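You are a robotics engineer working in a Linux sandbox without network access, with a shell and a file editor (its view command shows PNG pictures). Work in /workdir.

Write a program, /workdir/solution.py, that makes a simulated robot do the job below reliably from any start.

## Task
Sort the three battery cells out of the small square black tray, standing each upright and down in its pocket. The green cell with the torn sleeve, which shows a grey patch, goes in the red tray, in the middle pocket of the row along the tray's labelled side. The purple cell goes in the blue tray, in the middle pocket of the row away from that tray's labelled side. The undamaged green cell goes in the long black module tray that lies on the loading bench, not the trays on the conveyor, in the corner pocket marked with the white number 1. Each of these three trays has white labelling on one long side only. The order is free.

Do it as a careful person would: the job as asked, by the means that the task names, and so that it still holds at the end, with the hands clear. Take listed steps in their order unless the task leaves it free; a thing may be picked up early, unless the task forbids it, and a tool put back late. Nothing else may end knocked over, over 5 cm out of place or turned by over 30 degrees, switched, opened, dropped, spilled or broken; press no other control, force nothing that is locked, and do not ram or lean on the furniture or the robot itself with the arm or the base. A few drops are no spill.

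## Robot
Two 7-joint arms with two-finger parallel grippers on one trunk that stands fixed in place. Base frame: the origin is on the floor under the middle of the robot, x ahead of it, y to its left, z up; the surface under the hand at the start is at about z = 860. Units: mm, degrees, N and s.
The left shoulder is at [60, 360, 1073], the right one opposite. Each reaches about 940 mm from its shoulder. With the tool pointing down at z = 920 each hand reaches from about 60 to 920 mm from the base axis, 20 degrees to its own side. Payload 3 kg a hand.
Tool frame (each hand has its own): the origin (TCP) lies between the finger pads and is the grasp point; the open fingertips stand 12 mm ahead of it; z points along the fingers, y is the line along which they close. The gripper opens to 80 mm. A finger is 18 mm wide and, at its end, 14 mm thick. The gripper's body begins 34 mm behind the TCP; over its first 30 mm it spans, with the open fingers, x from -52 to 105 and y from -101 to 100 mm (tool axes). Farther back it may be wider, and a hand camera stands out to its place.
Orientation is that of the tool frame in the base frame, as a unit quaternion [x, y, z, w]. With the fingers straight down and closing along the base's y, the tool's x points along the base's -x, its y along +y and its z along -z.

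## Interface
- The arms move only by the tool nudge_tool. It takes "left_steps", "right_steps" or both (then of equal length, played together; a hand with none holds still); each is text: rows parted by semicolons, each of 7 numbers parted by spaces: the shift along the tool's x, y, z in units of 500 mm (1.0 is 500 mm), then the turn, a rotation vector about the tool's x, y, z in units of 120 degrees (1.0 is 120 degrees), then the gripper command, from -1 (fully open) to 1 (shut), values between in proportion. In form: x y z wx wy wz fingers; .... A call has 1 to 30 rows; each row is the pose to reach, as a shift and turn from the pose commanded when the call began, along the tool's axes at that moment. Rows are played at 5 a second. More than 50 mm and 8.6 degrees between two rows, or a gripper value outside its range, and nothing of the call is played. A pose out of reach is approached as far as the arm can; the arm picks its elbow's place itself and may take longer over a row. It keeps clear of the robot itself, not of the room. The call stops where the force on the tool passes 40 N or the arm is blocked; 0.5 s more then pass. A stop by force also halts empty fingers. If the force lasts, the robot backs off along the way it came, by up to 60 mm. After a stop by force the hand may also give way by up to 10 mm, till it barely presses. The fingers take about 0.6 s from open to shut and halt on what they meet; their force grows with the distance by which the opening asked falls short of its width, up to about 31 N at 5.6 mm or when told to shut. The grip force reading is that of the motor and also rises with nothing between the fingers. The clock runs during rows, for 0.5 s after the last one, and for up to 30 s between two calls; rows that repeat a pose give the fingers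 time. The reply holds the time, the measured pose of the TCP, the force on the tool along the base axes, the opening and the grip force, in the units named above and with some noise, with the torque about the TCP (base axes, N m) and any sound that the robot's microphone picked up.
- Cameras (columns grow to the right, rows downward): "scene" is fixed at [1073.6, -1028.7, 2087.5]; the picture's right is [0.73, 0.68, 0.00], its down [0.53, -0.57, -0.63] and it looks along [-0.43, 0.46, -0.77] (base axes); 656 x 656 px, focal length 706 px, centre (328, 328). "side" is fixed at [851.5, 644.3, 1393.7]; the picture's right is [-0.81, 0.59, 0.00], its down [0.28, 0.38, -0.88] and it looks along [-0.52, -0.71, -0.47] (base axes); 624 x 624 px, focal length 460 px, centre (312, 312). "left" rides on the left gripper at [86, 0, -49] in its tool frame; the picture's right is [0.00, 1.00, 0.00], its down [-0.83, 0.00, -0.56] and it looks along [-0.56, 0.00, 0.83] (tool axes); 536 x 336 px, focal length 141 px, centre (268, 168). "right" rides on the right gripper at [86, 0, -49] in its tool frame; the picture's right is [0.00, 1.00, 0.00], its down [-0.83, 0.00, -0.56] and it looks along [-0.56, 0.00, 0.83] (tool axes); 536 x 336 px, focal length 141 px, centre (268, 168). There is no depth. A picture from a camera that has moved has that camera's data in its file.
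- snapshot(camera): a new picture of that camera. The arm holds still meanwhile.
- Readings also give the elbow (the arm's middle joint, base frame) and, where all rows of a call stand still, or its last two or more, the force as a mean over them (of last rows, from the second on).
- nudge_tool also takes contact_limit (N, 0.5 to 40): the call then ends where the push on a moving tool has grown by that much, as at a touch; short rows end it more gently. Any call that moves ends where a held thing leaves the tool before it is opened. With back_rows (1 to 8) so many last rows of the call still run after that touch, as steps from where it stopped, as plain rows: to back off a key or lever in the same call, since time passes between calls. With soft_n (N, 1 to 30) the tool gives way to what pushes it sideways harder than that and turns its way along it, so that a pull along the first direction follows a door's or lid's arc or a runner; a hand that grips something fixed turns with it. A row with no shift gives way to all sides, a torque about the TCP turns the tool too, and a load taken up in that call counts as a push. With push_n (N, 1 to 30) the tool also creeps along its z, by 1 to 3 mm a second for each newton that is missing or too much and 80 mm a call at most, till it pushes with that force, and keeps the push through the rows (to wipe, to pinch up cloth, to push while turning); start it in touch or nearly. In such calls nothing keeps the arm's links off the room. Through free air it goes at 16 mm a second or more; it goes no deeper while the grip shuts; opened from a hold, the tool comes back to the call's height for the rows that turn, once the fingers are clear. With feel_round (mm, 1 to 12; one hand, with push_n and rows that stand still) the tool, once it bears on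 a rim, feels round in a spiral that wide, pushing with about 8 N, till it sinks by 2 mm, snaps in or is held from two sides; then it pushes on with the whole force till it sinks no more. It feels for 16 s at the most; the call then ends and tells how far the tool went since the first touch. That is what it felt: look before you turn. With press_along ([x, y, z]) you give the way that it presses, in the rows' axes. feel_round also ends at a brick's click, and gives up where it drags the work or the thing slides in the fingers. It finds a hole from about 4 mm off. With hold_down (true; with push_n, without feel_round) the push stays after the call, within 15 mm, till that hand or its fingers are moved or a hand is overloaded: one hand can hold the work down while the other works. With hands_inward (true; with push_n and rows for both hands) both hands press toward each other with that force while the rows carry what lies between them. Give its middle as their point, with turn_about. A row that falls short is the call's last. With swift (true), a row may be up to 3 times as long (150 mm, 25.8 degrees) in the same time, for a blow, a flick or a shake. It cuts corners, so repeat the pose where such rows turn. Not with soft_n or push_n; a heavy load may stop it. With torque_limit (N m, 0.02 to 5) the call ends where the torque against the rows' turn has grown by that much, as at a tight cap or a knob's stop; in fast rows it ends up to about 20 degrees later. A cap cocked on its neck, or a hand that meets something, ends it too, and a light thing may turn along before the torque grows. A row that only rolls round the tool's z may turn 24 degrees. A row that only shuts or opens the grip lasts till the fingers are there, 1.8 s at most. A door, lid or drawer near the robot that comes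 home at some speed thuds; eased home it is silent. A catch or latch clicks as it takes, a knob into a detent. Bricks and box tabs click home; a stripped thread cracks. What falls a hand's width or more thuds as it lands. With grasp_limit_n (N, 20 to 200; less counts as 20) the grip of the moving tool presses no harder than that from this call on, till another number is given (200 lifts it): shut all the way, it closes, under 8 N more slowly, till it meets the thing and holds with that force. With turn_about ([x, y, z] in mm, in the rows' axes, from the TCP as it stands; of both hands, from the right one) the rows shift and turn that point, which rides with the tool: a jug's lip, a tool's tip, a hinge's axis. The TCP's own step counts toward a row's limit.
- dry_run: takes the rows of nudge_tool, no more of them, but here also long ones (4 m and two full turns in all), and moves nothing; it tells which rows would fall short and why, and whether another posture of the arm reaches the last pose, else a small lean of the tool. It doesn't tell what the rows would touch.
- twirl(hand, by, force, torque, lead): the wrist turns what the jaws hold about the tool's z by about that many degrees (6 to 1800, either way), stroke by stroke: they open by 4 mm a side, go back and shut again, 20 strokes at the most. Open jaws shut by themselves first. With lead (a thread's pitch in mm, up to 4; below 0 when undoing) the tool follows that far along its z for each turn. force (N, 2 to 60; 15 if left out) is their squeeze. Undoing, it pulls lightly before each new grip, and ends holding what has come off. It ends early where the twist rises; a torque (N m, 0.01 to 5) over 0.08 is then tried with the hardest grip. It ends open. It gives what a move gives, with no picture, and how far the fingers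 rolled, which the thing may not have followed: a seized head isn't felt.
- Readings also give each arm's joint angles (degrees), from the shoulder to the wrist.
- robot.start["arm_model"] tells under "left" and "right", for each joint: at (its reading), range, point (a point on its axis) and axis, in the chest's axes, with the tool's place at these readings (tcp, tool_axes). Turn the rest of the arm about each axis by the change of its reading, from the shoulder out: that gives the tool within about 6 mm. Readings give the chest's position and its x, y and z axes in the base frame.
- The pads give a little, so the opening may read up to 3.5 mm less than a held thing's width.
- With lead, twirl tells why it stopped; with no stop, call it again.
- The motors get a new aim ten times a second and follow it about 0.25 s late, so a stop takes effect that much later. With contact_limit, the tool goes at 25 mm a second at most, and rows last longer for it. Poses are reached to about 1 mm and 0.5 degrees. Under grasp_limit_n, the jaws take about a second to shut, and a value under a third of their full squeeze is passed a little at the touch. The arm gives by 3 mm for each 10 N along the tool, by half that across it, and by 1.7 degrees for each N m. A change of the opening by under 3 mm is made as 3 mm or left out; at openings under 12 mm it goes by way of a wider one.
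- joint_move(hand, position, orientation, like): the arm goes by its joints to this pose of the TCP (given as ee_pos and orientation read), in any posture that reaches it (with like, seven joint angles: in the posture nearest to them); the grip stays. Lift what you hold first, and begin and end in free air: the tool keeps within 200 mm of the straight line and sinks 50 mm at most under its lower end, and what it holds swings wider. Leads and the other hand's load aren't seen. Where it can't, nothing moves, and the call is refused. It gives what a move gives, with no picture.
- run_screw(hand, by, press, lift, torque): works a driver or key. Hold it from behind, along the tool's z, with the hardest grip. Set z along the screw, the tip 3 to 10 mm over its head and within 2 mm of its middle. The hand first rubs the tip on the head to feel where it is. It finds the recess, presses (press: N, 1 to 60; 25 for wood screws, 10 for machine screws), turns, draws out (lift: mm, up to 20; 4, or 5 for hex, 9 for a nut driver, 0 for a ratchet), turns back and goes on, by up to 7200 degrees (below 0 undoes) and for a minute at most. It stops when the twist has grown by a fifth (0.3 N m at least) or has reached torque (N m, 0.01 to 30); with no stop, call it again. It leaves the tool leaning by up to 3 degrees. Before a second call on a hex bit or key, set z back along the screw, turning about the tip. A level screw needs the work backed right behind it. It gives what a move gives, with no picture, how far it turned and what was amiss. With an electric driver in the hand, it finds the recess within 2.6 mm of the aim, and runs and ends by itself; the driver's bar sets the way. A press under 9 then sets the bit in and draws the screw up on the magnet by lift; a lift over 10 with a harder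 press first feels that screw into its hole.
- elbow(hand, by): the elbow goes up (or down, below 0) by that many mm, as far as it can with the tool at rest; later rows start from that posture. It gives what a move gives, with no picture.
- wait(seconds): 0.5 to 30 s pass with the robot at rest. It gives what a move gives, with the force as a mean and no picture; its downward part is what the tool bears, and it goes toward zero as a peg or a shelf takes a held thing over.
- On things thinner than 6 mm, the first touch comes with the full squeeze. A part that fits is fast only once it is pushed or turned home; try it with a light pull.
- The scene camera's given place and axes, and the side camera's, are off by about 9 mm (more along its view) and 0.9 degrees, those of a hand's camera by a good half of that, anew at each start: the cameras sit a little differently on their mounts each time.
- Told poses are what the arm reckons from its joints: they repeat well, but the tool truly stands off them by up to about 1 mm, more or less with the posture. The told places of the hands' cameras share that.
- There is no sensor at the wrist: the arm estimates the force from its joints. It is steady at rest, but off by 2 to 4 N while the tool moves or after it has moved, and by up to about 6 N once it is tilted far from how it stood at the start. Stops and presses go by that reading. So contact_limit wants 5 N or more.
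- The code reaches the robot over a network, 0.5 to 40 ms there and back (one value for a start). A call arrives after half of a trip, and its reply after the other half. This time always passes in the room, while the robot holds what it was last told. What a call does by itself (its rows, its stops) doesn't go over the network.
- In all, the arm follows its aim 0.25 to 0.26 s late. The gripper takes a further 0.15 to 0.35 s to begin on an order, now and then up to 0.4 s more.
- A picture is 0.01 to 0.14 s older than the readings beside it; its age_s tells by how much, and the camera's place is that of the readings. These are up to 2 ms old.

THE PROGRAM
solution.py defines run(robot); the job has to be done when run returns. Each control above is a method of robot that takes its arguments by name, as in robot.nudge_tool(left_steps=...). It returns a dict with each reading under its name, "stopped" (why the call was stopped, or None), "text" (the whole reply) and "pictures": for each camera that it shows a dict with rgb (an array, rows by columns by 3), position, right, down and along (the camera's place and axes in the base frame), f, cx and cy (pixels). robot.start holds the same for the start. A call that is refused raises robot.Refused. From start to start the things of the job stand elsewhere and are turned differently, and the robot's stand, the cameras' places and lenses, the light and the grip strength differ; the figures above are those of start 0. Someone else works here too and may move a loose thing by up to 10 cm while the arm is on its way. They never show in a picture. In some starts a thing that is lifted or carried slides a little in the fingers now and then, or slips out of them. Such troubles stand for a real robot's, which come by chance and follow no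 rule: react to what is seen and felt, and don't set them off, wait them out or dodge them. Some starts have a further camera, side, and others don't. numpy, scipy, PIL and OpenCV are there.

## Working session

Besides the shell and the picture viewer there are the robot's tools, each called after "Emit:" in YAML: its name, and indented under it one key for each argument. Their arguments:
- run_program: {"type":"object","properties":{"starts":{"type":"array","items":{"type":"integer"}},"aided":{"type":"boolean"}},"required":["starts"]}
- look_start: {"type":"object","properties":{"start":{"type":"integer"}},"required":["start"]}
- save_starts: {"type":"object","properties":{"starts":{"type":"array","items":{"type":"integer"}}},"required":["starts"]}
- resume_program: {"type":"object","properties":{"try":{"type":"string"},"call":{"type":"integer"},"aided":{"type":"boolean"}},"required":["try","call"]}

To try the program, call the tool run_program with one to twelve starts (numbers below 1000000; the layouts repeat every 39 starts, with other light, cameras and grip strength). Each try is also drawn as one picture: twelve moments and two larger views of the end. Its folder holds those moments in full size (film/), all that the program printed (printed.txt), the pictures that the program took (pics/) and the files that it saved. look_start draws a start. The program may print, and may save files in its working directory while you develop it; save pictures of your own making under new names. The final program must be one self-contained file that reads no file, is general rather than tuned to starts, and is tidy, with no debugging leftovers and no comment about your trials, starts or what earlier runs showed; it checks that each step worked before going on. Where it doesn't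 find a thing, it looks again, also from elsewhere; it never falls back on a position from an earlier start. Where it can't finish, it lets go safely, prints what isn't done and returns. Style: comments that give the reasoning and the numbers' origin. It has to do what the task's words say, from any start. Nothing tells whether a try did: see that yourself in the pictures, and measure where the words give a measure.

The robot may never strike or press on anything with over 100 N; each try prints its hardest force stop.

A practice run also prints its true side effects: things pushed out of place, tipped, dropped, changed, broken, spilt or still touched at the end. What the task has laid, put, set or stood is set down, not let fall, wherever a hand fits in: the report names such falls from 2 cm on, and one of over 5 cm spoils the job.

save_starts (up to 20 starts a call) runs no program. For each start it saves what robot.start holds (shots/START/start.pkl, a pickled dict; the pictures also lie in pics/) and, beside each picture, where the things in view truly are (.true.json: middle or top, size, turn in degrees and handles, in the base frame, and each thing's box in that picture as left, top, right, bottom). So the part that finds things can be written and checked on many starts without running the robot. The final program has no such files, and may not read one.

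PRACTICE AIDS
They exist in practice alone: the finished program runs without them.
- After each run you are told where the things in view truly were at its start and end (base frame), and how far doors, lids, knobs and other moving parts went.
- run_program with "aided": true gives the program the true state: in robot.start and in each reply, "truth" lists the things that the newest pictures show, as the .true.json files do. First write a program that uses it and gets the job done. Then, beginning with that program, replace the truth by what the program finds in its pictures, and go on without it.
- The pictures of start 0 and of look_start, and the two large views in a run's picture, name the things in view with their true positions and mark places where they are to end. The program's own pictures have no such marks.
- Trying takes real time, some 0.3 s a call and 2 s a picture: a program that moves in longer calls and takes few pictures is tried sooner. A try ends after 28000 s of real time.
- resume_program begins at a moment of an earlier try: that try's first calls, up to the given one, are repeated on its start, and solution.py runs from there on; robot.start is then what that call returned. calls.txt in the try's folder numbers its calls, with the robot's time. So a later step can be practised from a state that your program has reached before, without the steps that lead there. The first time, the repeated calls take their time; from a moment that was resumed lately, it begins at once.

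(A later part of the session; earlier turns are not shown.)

View /workdir/pics/m.png

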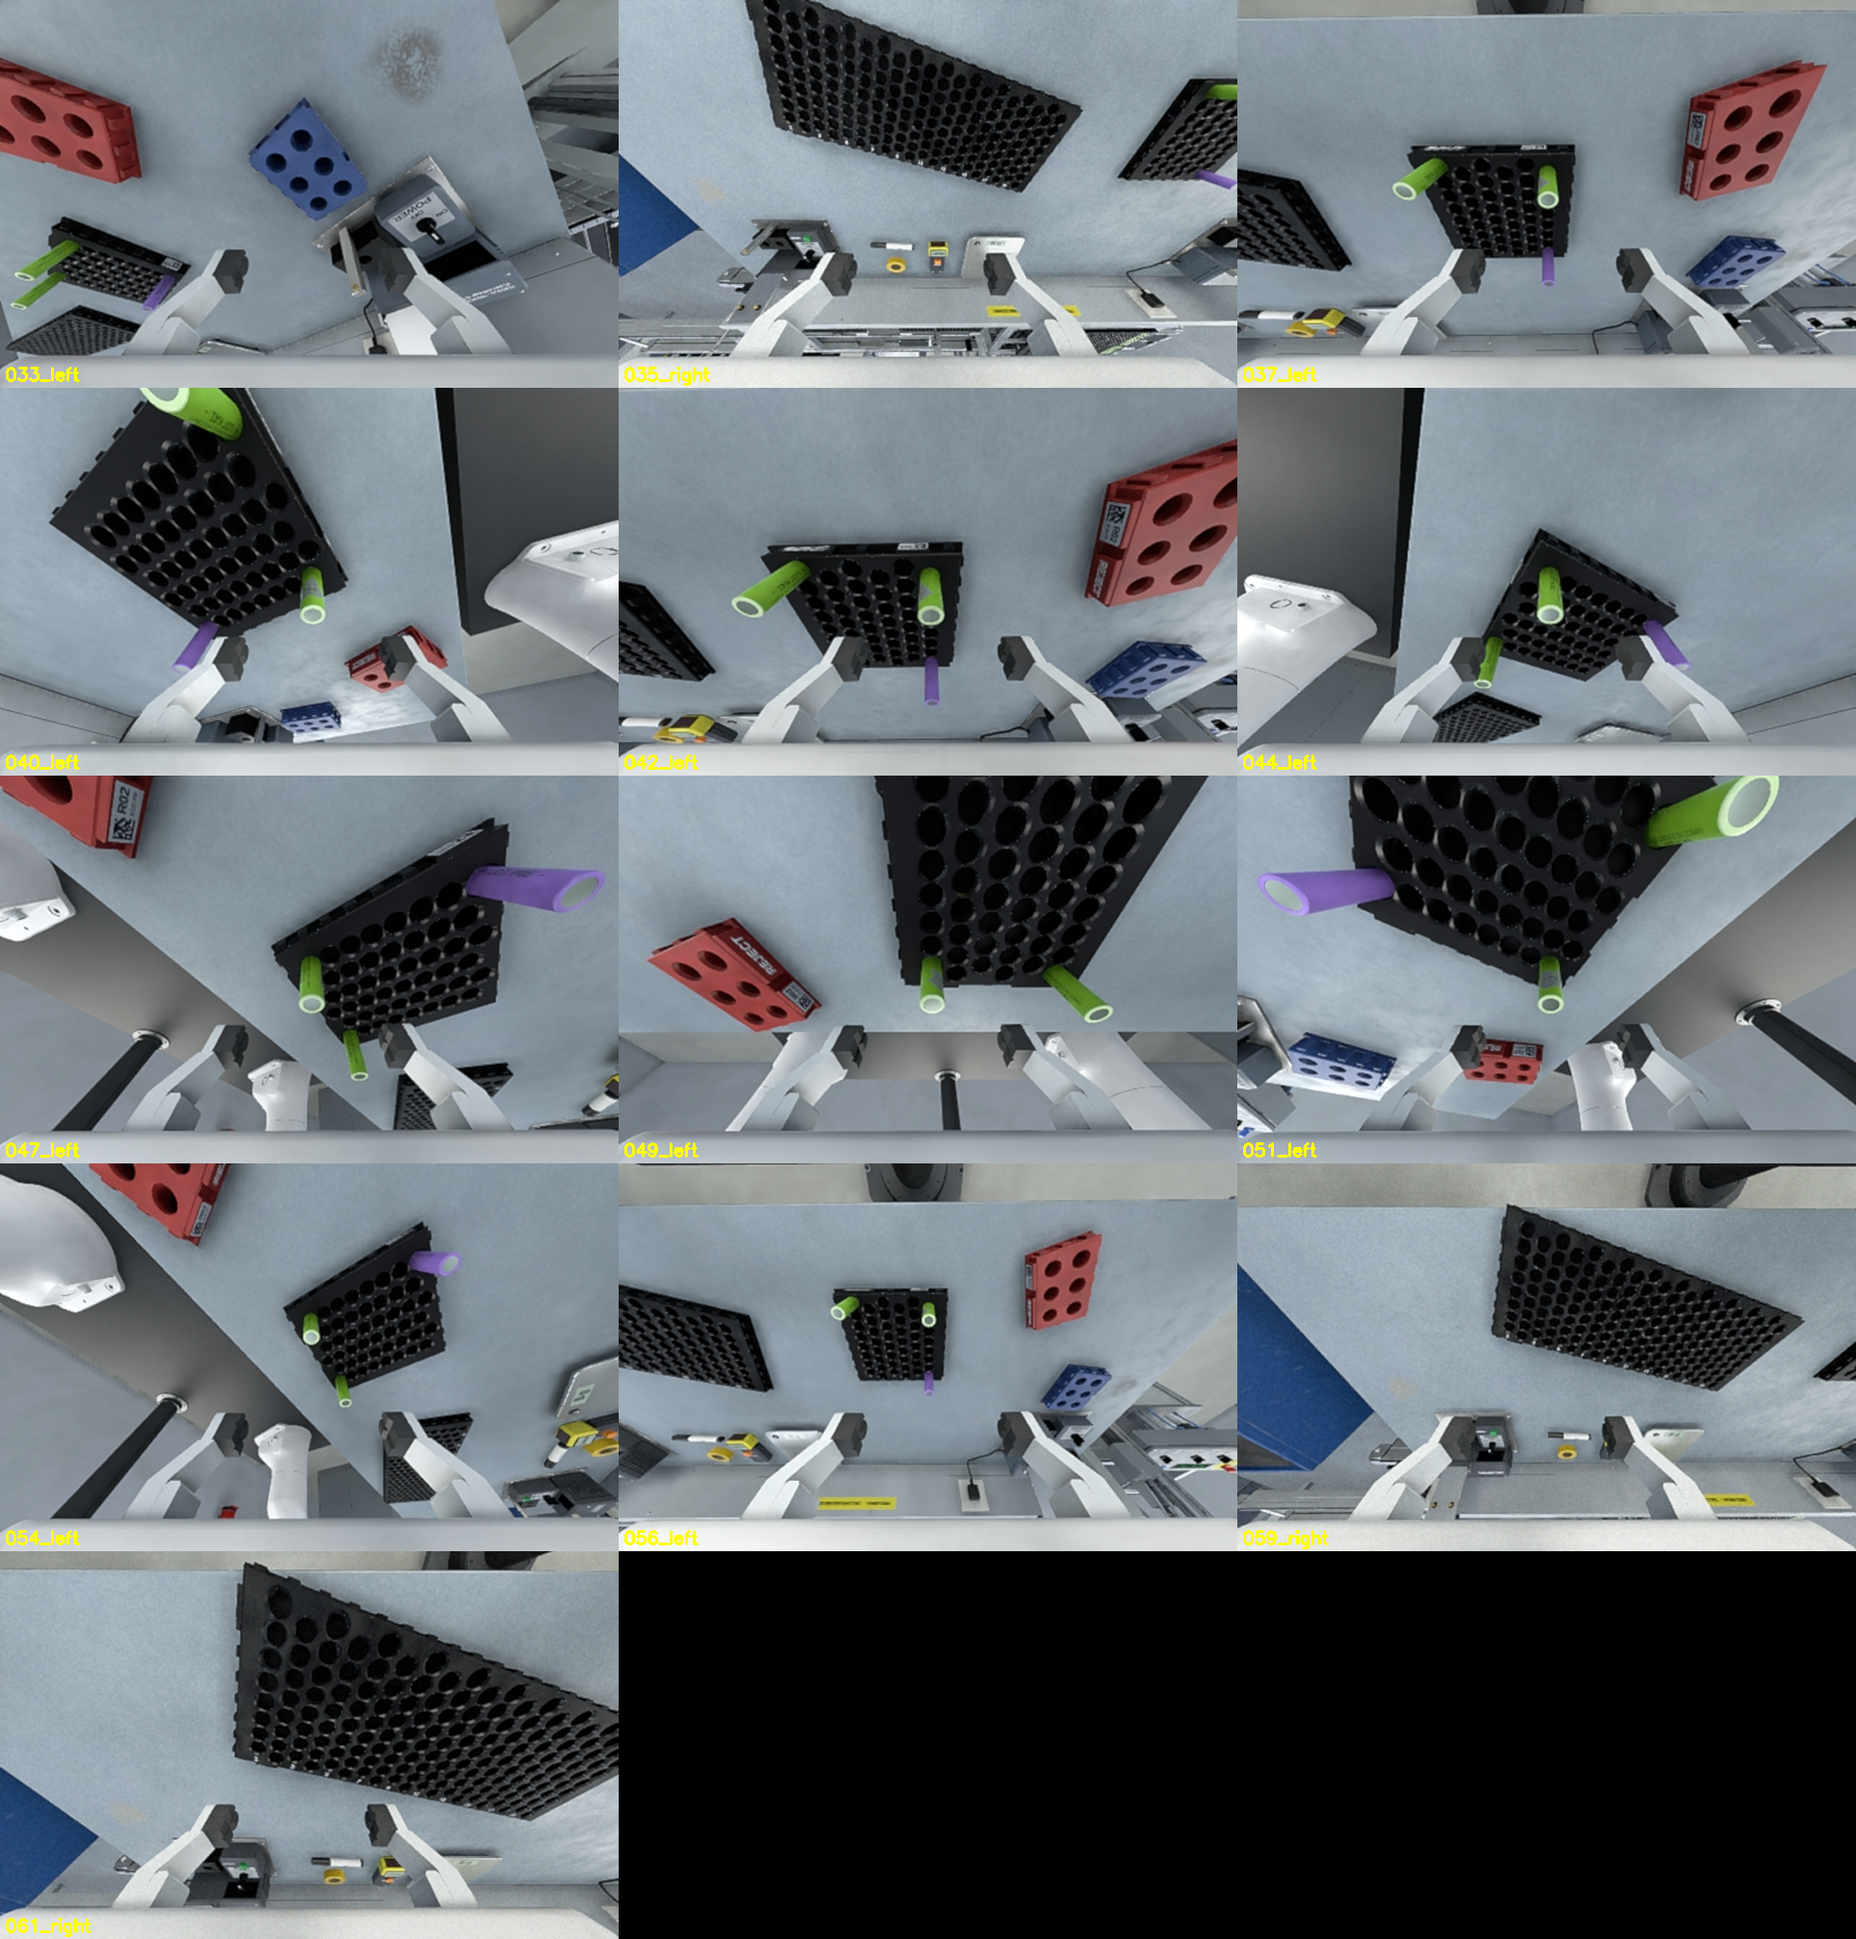

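```bash
cd /workdir; cat > dev/lib.py <<'E'
import pickle, json, glob, numpy as np, cv2
from PIL import Image
from scipy.spatial.transform import Rotation as Rot
def proj(p,P):
    M=np.array([p['right'],p['down'],p['along']]); q=(P-np.array(p['position']))@M.T
    z=np.maximum(q[...,2],1e-3)
    return np.stack([p['cx']+p['f']*q[...,0]/z-0.5,p['cy']+p['f']*q[...,1]/z-0.5],-1)
def ortho(p,c,yaw,z,xr,yr,res):
    a=np.radians(yaw); X,Y=np.meshgrid(np.arange(xr[0],xr[1],res),np.arange(yr[0],yr[1],res),indexing='ij')
    P=np.stack([c[0]+np.cos(a)*X-np.sin(a)*Y,c[1]+np.sin(a)*X+np.cos(a)*Y,X*0+z],-1)
    uv=proj(p,P).astype(np.float32)
    return cv2.remap(p['rgb'],uv[...,0],uv[...,1],cv2.INTER_CUBIC)
def save(im,n='m'): Image.fromarray(np.ascontiguousarray(im)).save(f'/workdir/pics/{n}.png')
def grid(ims,nc):
    ims=list(ims)
    h=max(i.shape[0] for i in ims); w=max(i.shape[1] for i in ims)
    out=[]
    for i in ims:
        c=np.zeros((h,w,3),np.uint8); c[:i.shape[0],:i.shape[1]]=i if i.ndim==3 else i[...,None]; out.append(c)
    ims=out
    while len(ims)%nc: ims.append(ims[0]*0)
    return np.vstack([np.hstack(ims[i:i+nc]) for i in range(0,len(ims),nc)])
def gam(im,g=0.5): return (255*(im/255.)**g).astype(np.uint8)
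E
cat > dev/t.py <<'E'
from lib import *
log=pickle.load(open('/workdir/runs/004_start1/log.pkl','rb'))
ims=[]
for tag,side,r,s in log[-6:]:
    p=s['pictures'][side]
    ims.append(gam(ortho(p,[414,-547],-16,880,(-110,110),(-280,0),0.33)))
save(grid(ims,2))
print({k:v for k,v in p.items() if k!='rgb'})
E
python3 dev/t.py
```

```text
{'position': array([ 339.4, -806.1, 1098.1]), 'right': array([-0.865 ,  0.5018,  0.0034]), 'down': array([0.4157, 0.7126, 0.5652]), 'along': array([ 0.2813,  0.4901, -0.825 ]), 'f': 141.3, 'cx': 268.0, 'cy': 168.0, 'age_s': 0.088}
```

View /workdir/pics/m.png

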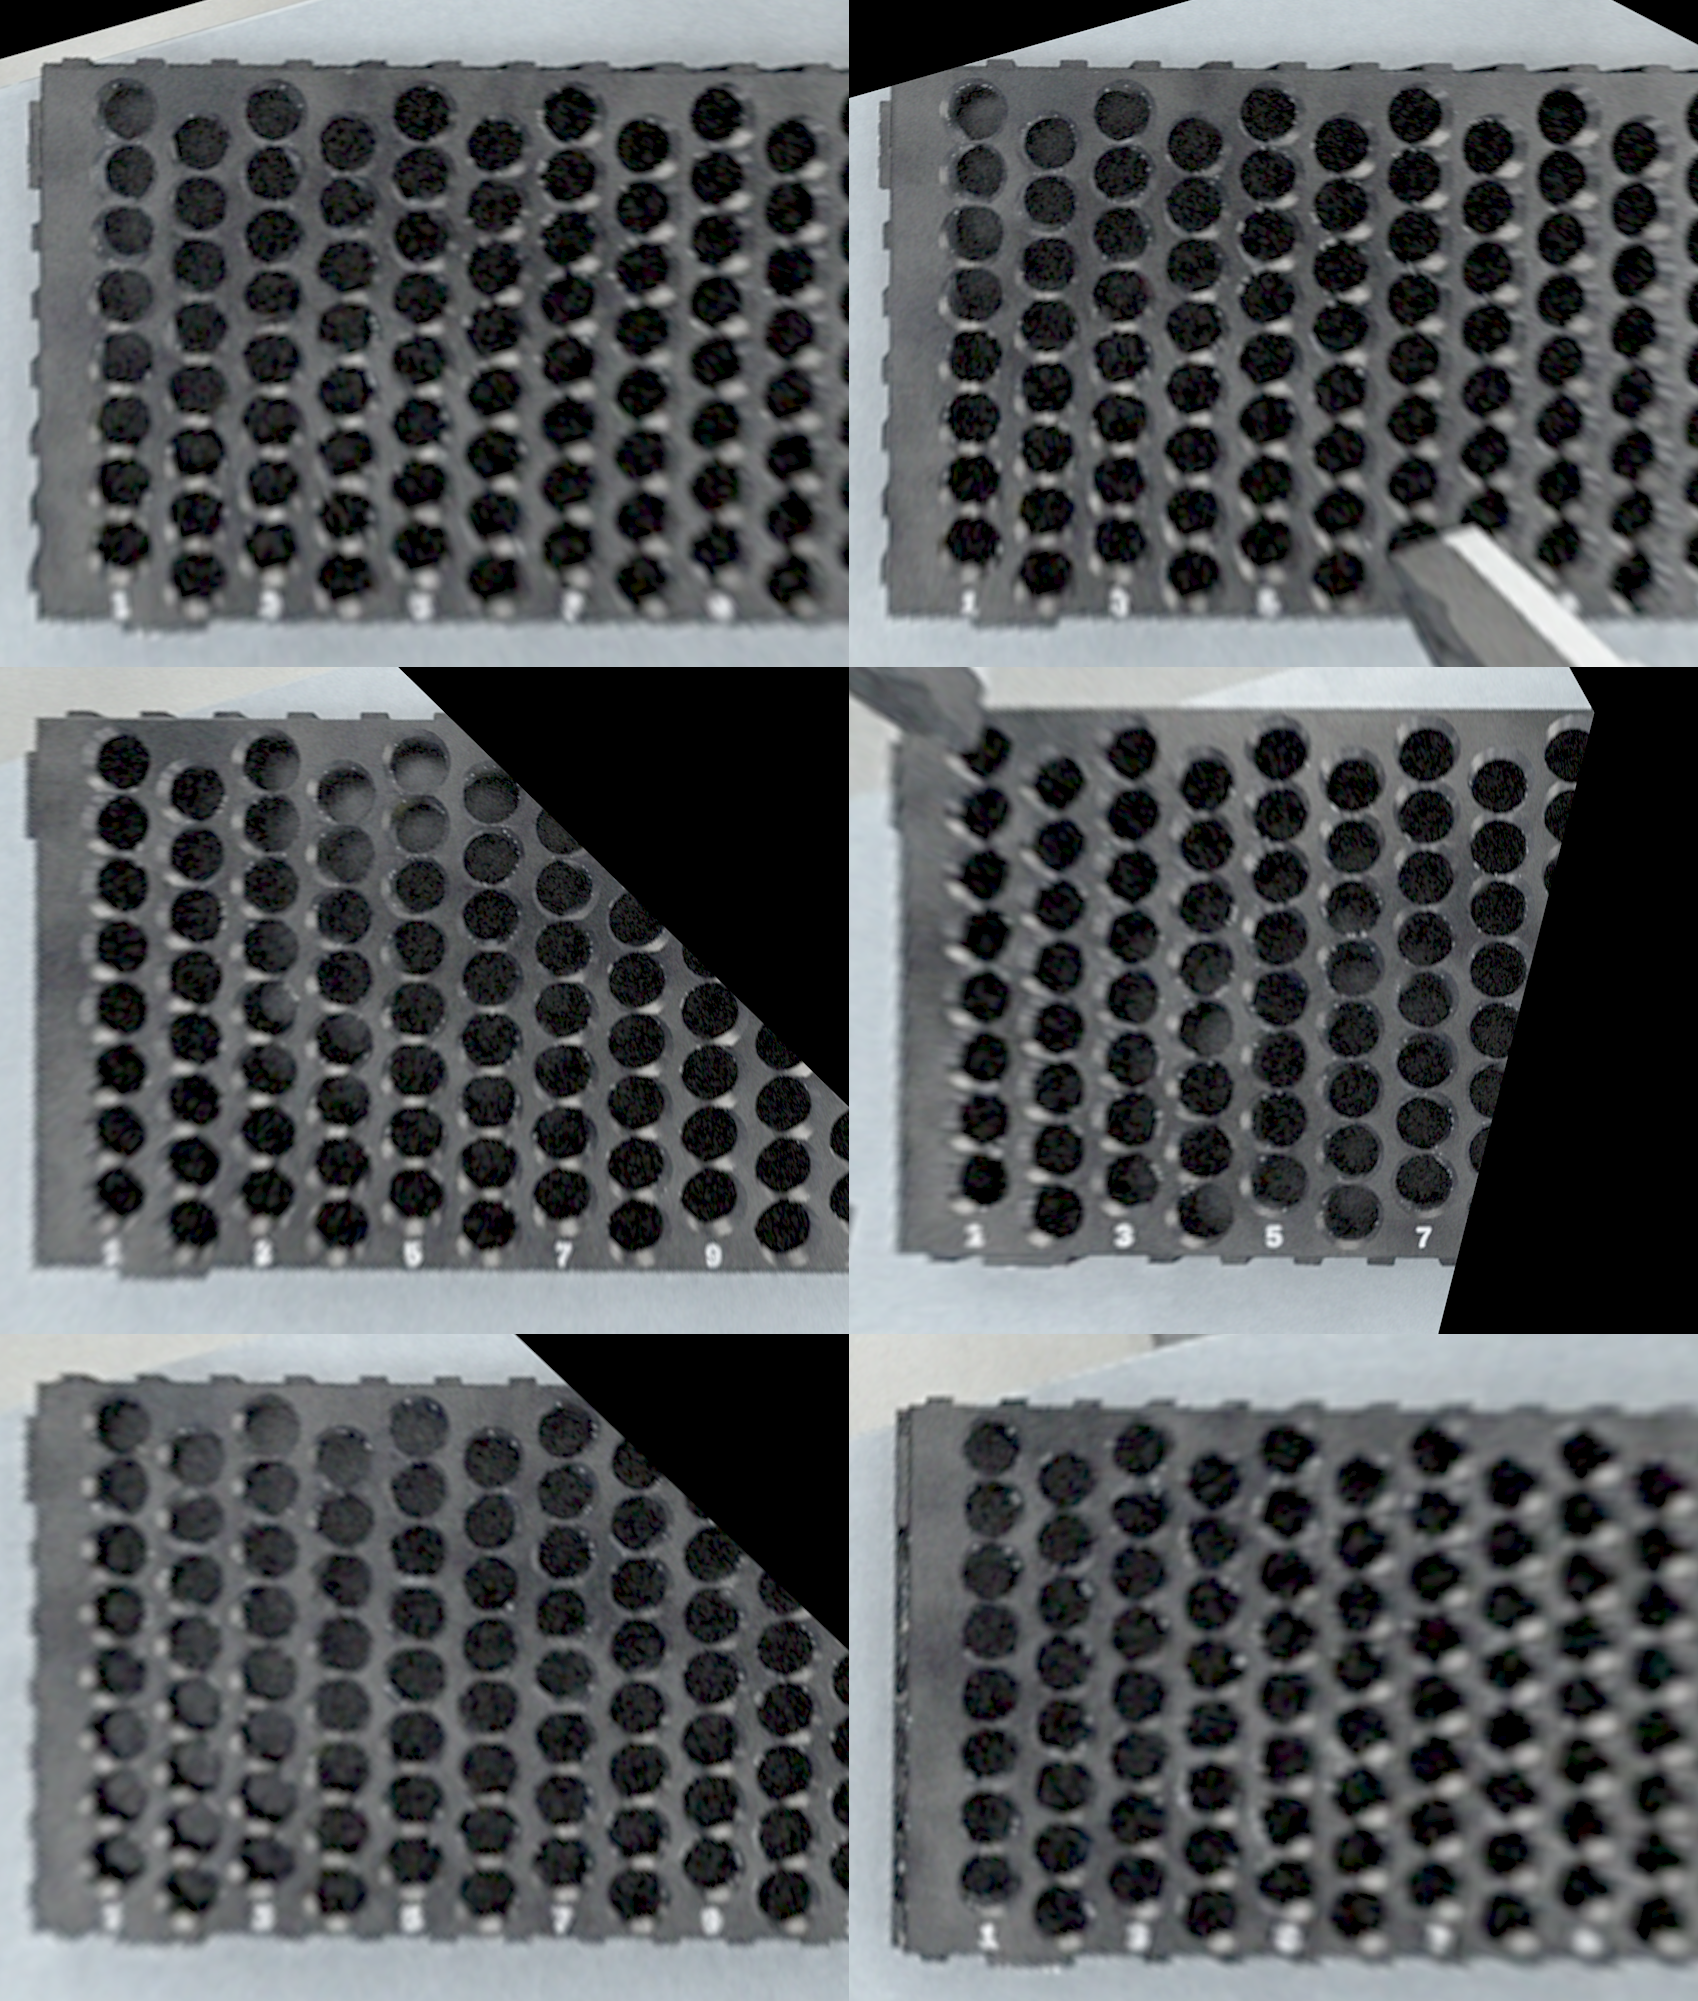

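```bash
cd /workdir; cat > dev/t.py <<'E'
from lib import *
log=pickle.load(open('/workdir/runs/004_start1/log.pkl','rb'))
ims=[]
for i in (1,5,8):
    tag,side,r,s=log[i]; p=s['pictures'][side]
    ims.append(gam(ortho(p,[354,265],-71,886,(-55,55),(-70,70),0.25),.8))
for i in (9,12):
    tag,side,r,s=log[i]; p=s['pictures'][side]
    ims.append(gam(ortho(p,[580,400],82,886,(-55,55),(-70,70),0.25),.8))
p=log[15][3]['pictures']['left']
ims.append(gam(ortho(p,[450,-3],180,880,(-110,110),(-140,140),0.5),.5))
for i in (16,17,19):
    p=log[i][3]['pictures']['left']
    ims.append(cv2.resize(p['rgb'][150:260,170:310],None,fx=4,fy=4,interpolation=cv2.INTER_CUBIC))
save(grid(ims,3))
E
python3 dev/t.py; cat > dev/tab2.py <<'E'
import pickle, json, glob, os, numpy as np
A={k:[] for k in('m','r','b','c')}
for s in range(39):
    T={}
    for f in glob.glob(f'shots/{s}/pics/*.true.json'):
        for t in json.load(open(f))['things']: T[t['name']]=t
    def loc(t,p):
        a=np.radians(t['yaw']); d=np.array(p[:2])-t['centre'][:2]; return [np.cos(a)*d[0]+np.sin(a)*d[1],-np.sin(a)*d[0]+np.cos(a)*d[1]]
    if 'module tray' in T: A['m'].append(loc(T['module tray'],T['module tray front left corner pocket']['top']))
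    A['r'].append(loc(T['reject tray'],T['reject tray middle front pocket']['top']))
    A['b'].append(loc(T['sample tray'],T['sample tray middle back pocket']['top']))
    A['c'].append(sum([loc(T['spare tray'],T[n+' battery cell']['centre']) for n in('torn','purple','green')],[]))
    if 'tester contact lid' in T: o=np.array(T['tester contact lid']['centre'][:2])-[817,355]
    elif 'kitchen scale tare button' in T: o=np.array(T['kitchen scale tare button']['centre'][:2])-[759,-395]
    else: o=np.array([np.nan]*2)
    g=lambda n:(np.array(T[n].get('top',T[n].get('centre'))[:2]))
    L=np.array([60,360]);R=np.array([60,-360]); n=lambda v:int(np.linalg.norm(v))
    print(s,o,'red',g('reject tray middle front pocket')-o,'blue',g('sample tray middle back pocket')-o,'mod',g('module tray front left corner pocket')-o,'| reach',n(g('torn battery cell')-L),n(g('reject tray middle front pocket')-L),n(g('purple battery cell')-L),n(g('sample tray middle back pocket')-L),n(g('green battery cell')-R),n(g('module tray front left corner pocket')-R))
for k in A: print(k,np.mean(A[k],0),np.std(A[k],0))
E
python3 dev/tab2.py | sed 's/\. / /g; s/\.\]/]/g; s/  */ /g'
```

```text
0 [0 0] red [350 239] blue [552 256] mod [ 628 -875] | reach 501 314 604 502 378 766
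1 [0 0] red [360 248] blue [578 382] mod [ 412 -791] | reach 442 320 556 518 430 556
2 [nan nan] red [nan nan] blue [nan nan] mod [nan nan] | reach 408 395 539 699 527 432
3 [-50 0] red [402 316] blue [574 437] mod [ 413 -614] | reach 374 295 490 470 429 395
4 [nan nan] red [nan nan] blue [nan nan] mod [nan nan] | reach 353 448 480 619 487 379
5 [ 50 -50] red [355 316] blue [494 145] mod [ 439 -891] | reach 513 357 615 551 372 722
6 [ 0 50] red [289 180] blue [391 159] mod [ 418 -290] | reach 396 263 503 363 388 377
7 [ 50 200] red [340 399] blue [619 238] mod [ 520 -776] | reach 378 407 521 613 647 553
8 [ 0 -50] red [406 485] blue [380 283] mod [ 386 -369] | reach 453 354 565 344 419 331
9 [nan nan] red [nan nan] blue [nan nan] mod [nan nan] | reach 530 371 635 572 394 565
10 [ 0 100] red [527 316] blue [755 113] mod [ 623 -687] | reach 450 470 576 710 504 607
11 [-50 0] red [540 420] blue [817 86] mod [ 403 -801] | reach 487 434 598 758 413 529
12 [0 0] red [359 211] blue [604 419] mod [ 323 -193] | reach 428 334 546 547 443 311
13 [ 0 50] red [325 376] blue [566 306] mod [ 501 -734] | reach 404 273 513 506 397 547
14 [nan nan] red [nan nan] blue [nan nan] mod [nan nan] | reach 709 551 832 710 609 480
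15 [50 0] red [386 341] blue [765 217] mod [ 388 -227] | reach 461 376 585 768 487 400
16 [ 50 150] red [490 280] blue [589 -33] mod [ 258 -437] | reach 348 485 474 627 484 258
17 [100 50] red [393 302] blue [706 15] mod [ 573 -437] | reach 547 433 673 802 538 613
18 [50 50] red [332 363] blue [705 28] mod [ 394 -822] | reach 510 326 624 750 439 563
19 [ 0 100] red [446 148] blue [732 178] mod [ 258 -307] | reach 442 401 568 676 497 250
20 [nan nan] red [nan nan] blue [nan nan] mod [nan nan] | reach 473 371 594 486 474 370
21 [-50 100] red [362 329] blue [394 137] mod [ 411 -397] | reach 310 261 413 309 389 307
22 [-50 100] red [438 248] blue [684 25] mod [ 523 -190] | reach 344 328 467 620 467 493
23 [ 0 50] red [546 329] blue [726 44] mod [ 595 -689] | reach 474 486 593 717 465 603
24 [nan nan] red [nan nan] blue [nan nan] mod [nan nan] | reach 607 486 736 522 587 460
25 [0 0] red [337 259] blue [572 180] mod [ 256 -352] | reach 451 294 564 542 419 196
26 [ 0 100] red [310 412] blue [529 452] mod [ 468 -694] | reach 393 292 519 506 486 470
27 [-50 100] red [371 438] blue [547 403] mod [ 671 -759] | reach 392 315 512 459 454 635
28 [-50 -50] red [423 376] blue [721 71] mod [ 633 -774] | reach 503 314 603 698 358 699
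29 [ 0 150] red [330 327] blue [466 218] mod [ 403 -268] | reach 325 294 449 406 468 419
30 [-50 100] red [431 218] blue [629 192] mod [ 467 -915] | reach 398 323 508 523 404 578
31 [ 0 150] red [368 298] blue [655 175] mod [ 380 -931] | reach 403 320 526 596 473 528Traceback (most recent call last):
  File "/workdir/dev/tab2.py", line 12, in <module>
    A['c'].append(sum([loc(T['spare tray'],T[n+' battery cell']['centre']) for n in('torn','purple','green')],[]))
                           ~^^^^^^^^^^^^^^
KeyError: 'spare tray'
```

View /workdir/pics/m.png

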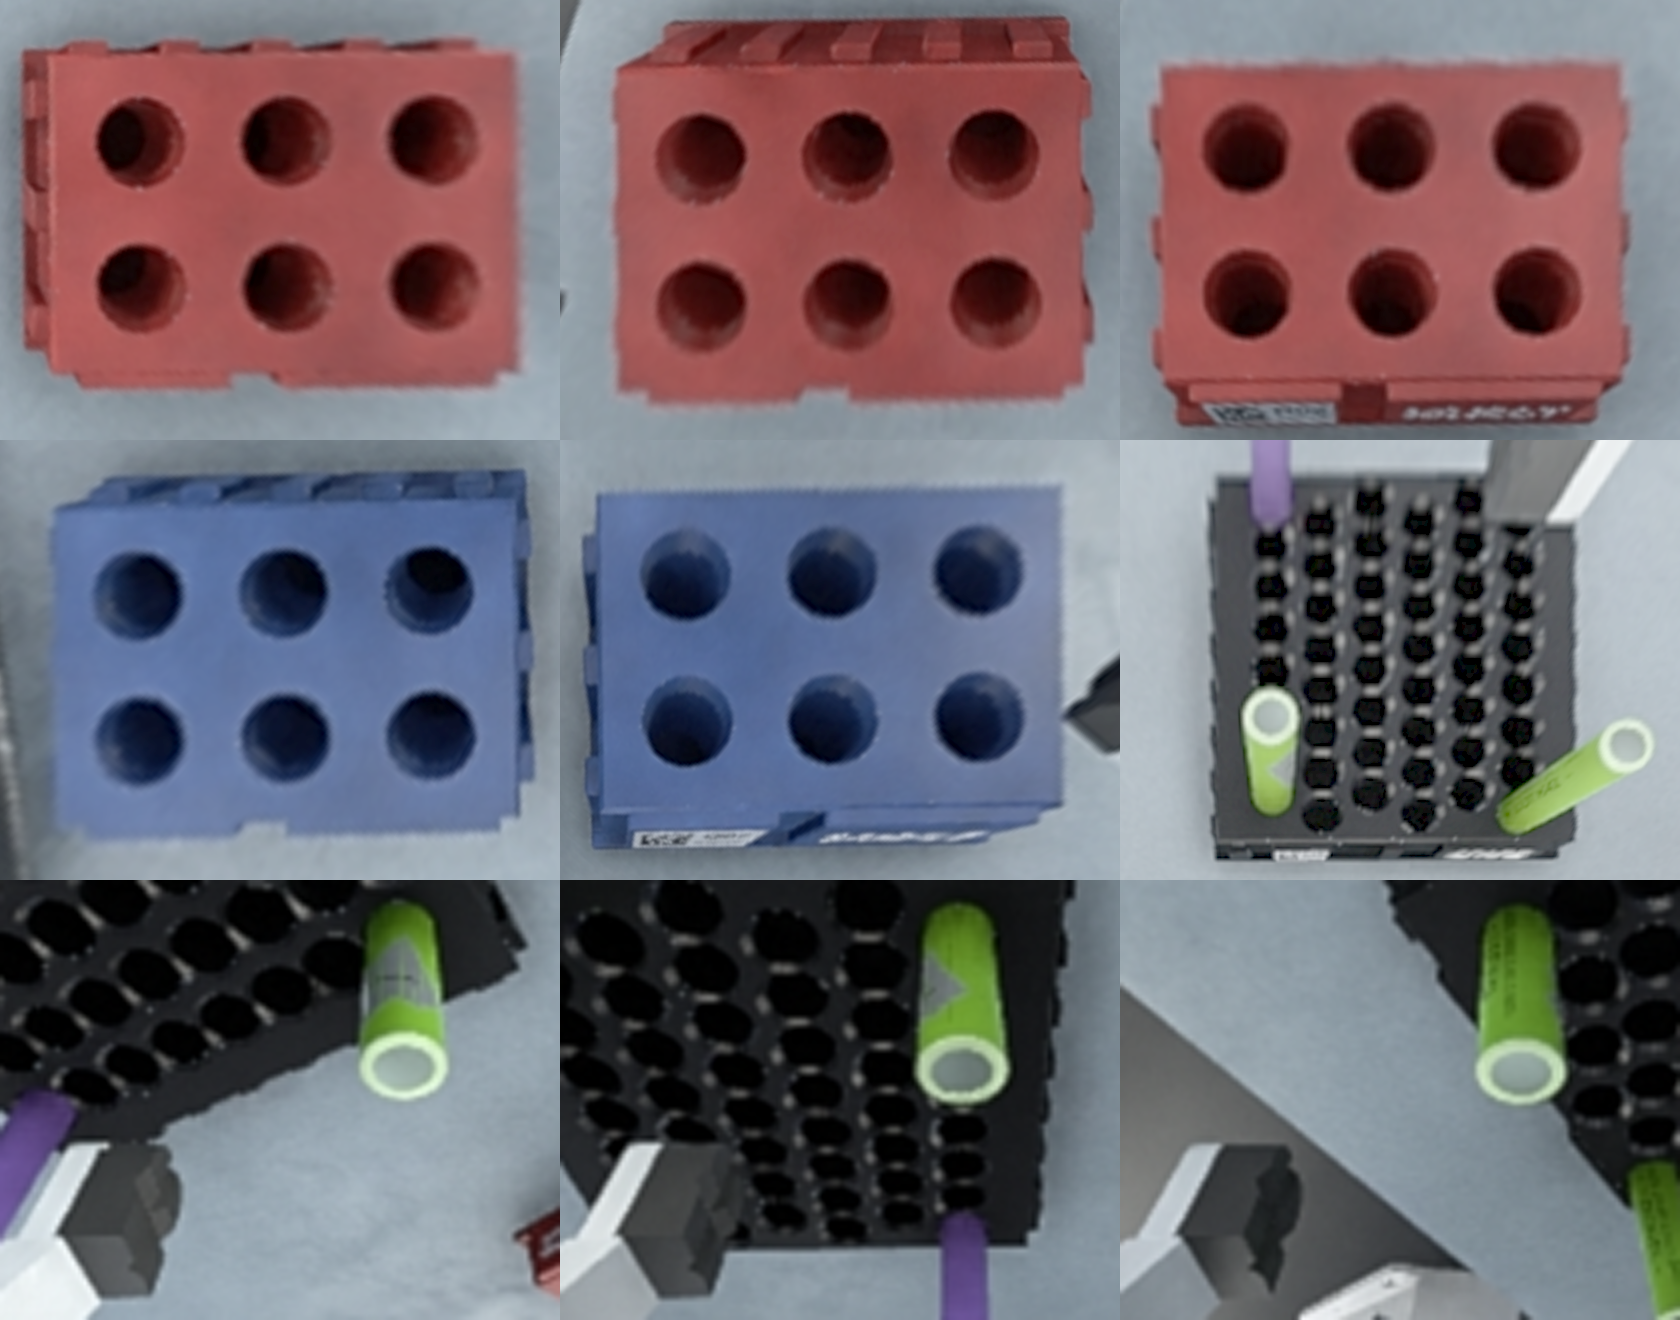

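```bash
cd /workdir; sed -i "s/^    A\['c'\].append/    if 'spare tray' in T: A['c'].append/" dev/tab2.py; python3 dev/tab2.py | tail -4; cat > dev/explore2.py <<'E'
import numpy as np, pickle, time
from scipy.spatial.transform import Rotation as Rot
F=open('dbg.txt','w')
def down(yaw, pitch=0):
    return (Rot.from_euler('z', yaw, degrees=True)*Rot.from_quat([0,1,0,0])*Rot.from_euler('y',pitch,degrees=True)).as_matrix()
T={}; log=[]
def upd(r):
    for t in r.get('truth',[]):
        o=T.get(t['name']); T[t['name']]=t
        if o and 'cell' not in t['name']:
            a=np.array(o.get('centre',o.get('top'))); b=np.array(t.get('centre',t.get('top')))
            if np.linalg.norm(a-b)>3: print('MOVED',t['name'],a,b,o.get('yaw'),t.get('yaw'),r.get('clock')); print('MOVED',t['name'],a,b,file=F)
class Arm:
    def __init__(s, robot, side):
        s.robot=robot; s.side=side; s.r=robot.start; s.grip=-1; s.cell=None
    @property
    def p(s): return np.array(s.r[s.side+'_ee_pos'],float)
    @property
    def R(s): return Rot.from_quat(s.r[s.side+'_orientation']).as_matrix()
    def move(s,p,R,step=40,**kw):
        while True:
            d=s.R.T@(np.array(p,float)-s.p); w=Rot.from_matrix(s.R.T@R).as_rotvec(degrees=True)
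            n=max(1,int(np.ceil(max(np.linalg.norm(d)/step,np.linalg.norm(w)/8))))
            m=min(n,30)
            rows=';'.join(' '.join(f'{v:.6f}' for v in [*(d*k/n/500),*(w*k/n/120),s.grip]) for k in range(1,m+1))
            s.r=s.robot.nudge_tool(**{s.side+'_steps':rows},**kw); upd(s.r)
            print('move',s.side,np.round(p,1),'err',np.round(s.p-p,1),s.r['stopped'],s.r['clock'],s.r[s.side+'_force'],s.r[s.side+'_grip_width'],s.r[s.side+'_grip_force'],(T[s.cell]['centre'],T[s.cell]['tilt']) if s.cell else '',file=F,flush=True)
            if s.r['stopped']: print(s.r['text'].split('clock')[0],file=F)
            if s.r['stopped'] and 'contact_limit' not in kw: print('STOP',s.r['stopped'],s.r['clock'],s.cell)
            if m==n or s.r['stopped']: return
    def fingers(s,g):
        s.grip=g
        s.r=s.robot.nudge_tool(**{s.side+'_steps':f'0 0 0 0 0 0 {g};0 0 0 0 0 0 {g}'}); upd(s.r)
        print('grip',g,s.r['stopped'],s.r['clock'],s.r[s.side+'_force'],s.r[s.side+'_grip_width'],s.r[s.side+'_grip_force'],(T[s.cell]['centre'],T[s.cell]['tilt']) if s.cell else '',file=F,flush=True)
    def snap(s,tag):
        r=s.robot.snapshot(camera=s.side); upd(r)
        log.append((tag,s.side,dict(s.r),dict(r),dict(T)))

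def run(robot):
    upd(robot.start)
    L=Arm(robot,'left'); Rr=Arm(robot,'right')
    xy=lambda n:list(T[n].get('top',T[n].get('centre'))[:2])
    L.move([400,300,1180],down(0)); L.snap('survey')
    Rr.move([400,-450,1180],down(0)); Rr.snap('survey')
    for A,cell,pocket,top in [(L,'torn battery cell','reject tray middle front pocket',886),(L,'purple battery cell','sample tray middle back pocket',886),(Rr,'green battery cell','module tray front left corner pocket',880)]:
        A.cell=cell
        for yaw in (50,-50):
            A.move(xy(pocket)+[1010],down(yaw)); A.snap('tray')
        A.move(xy(cell)+[1020],down(0))
        A.move(xy(cell)+[960],down(0)); A.snap('pre')
        A.grip=-0.2
        A.move(xy(cell)+[955],down(0))
        A.move(xy(cell)+[915],down(0),step=20)
        A.fingers(1); A.snap('shut')
        A.move(list(A.p[:2])+[1000],down(0),step=20); A.snap('lift')
        A.move(xy(pocket)+[1000],down(0),step=30)
        A.move(xy(pocket)+[top+49+8],down(0),step=20); A.snap('hover')
        if A.r[A.side+'_grip_width']>10:
            A.move(xy(pocket)+[top+49+4],down(0),step=20)
            A.move(xy(pocket)+[T[pocket]['top'][2]+49-4],down(0),step=4,contact_limit=8)
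        A.fingers(-0.2)
        A.move(list(A.p[:2])+[980],down(0),step=20); A.snap('after')
        A.grip=-1
        A.move(list(A.p[:2])+[1050],down(0))
        print(cell,T[cell]['centre'],T[cell]['tilt'],T[pocket]['top'])
        if cell[0]=='p': L.move([400,400,1180],down(0))
    pickle.dump(log,open('log.pkl','wb'))
E
cp dev/explore2.py solution.py
```

```text
b [-17.98613366   0.05326649] [0.29833065 0.31538124]
c [ 66.42105263 -62.         -77.97368421 -61.36842105  77.02631579
  62.        ] [4.93727975e-01 7.10542736e-15 1.60072698e-01 4.82376389e-01
 1.60072698e-01 7.10542736e-15]
```

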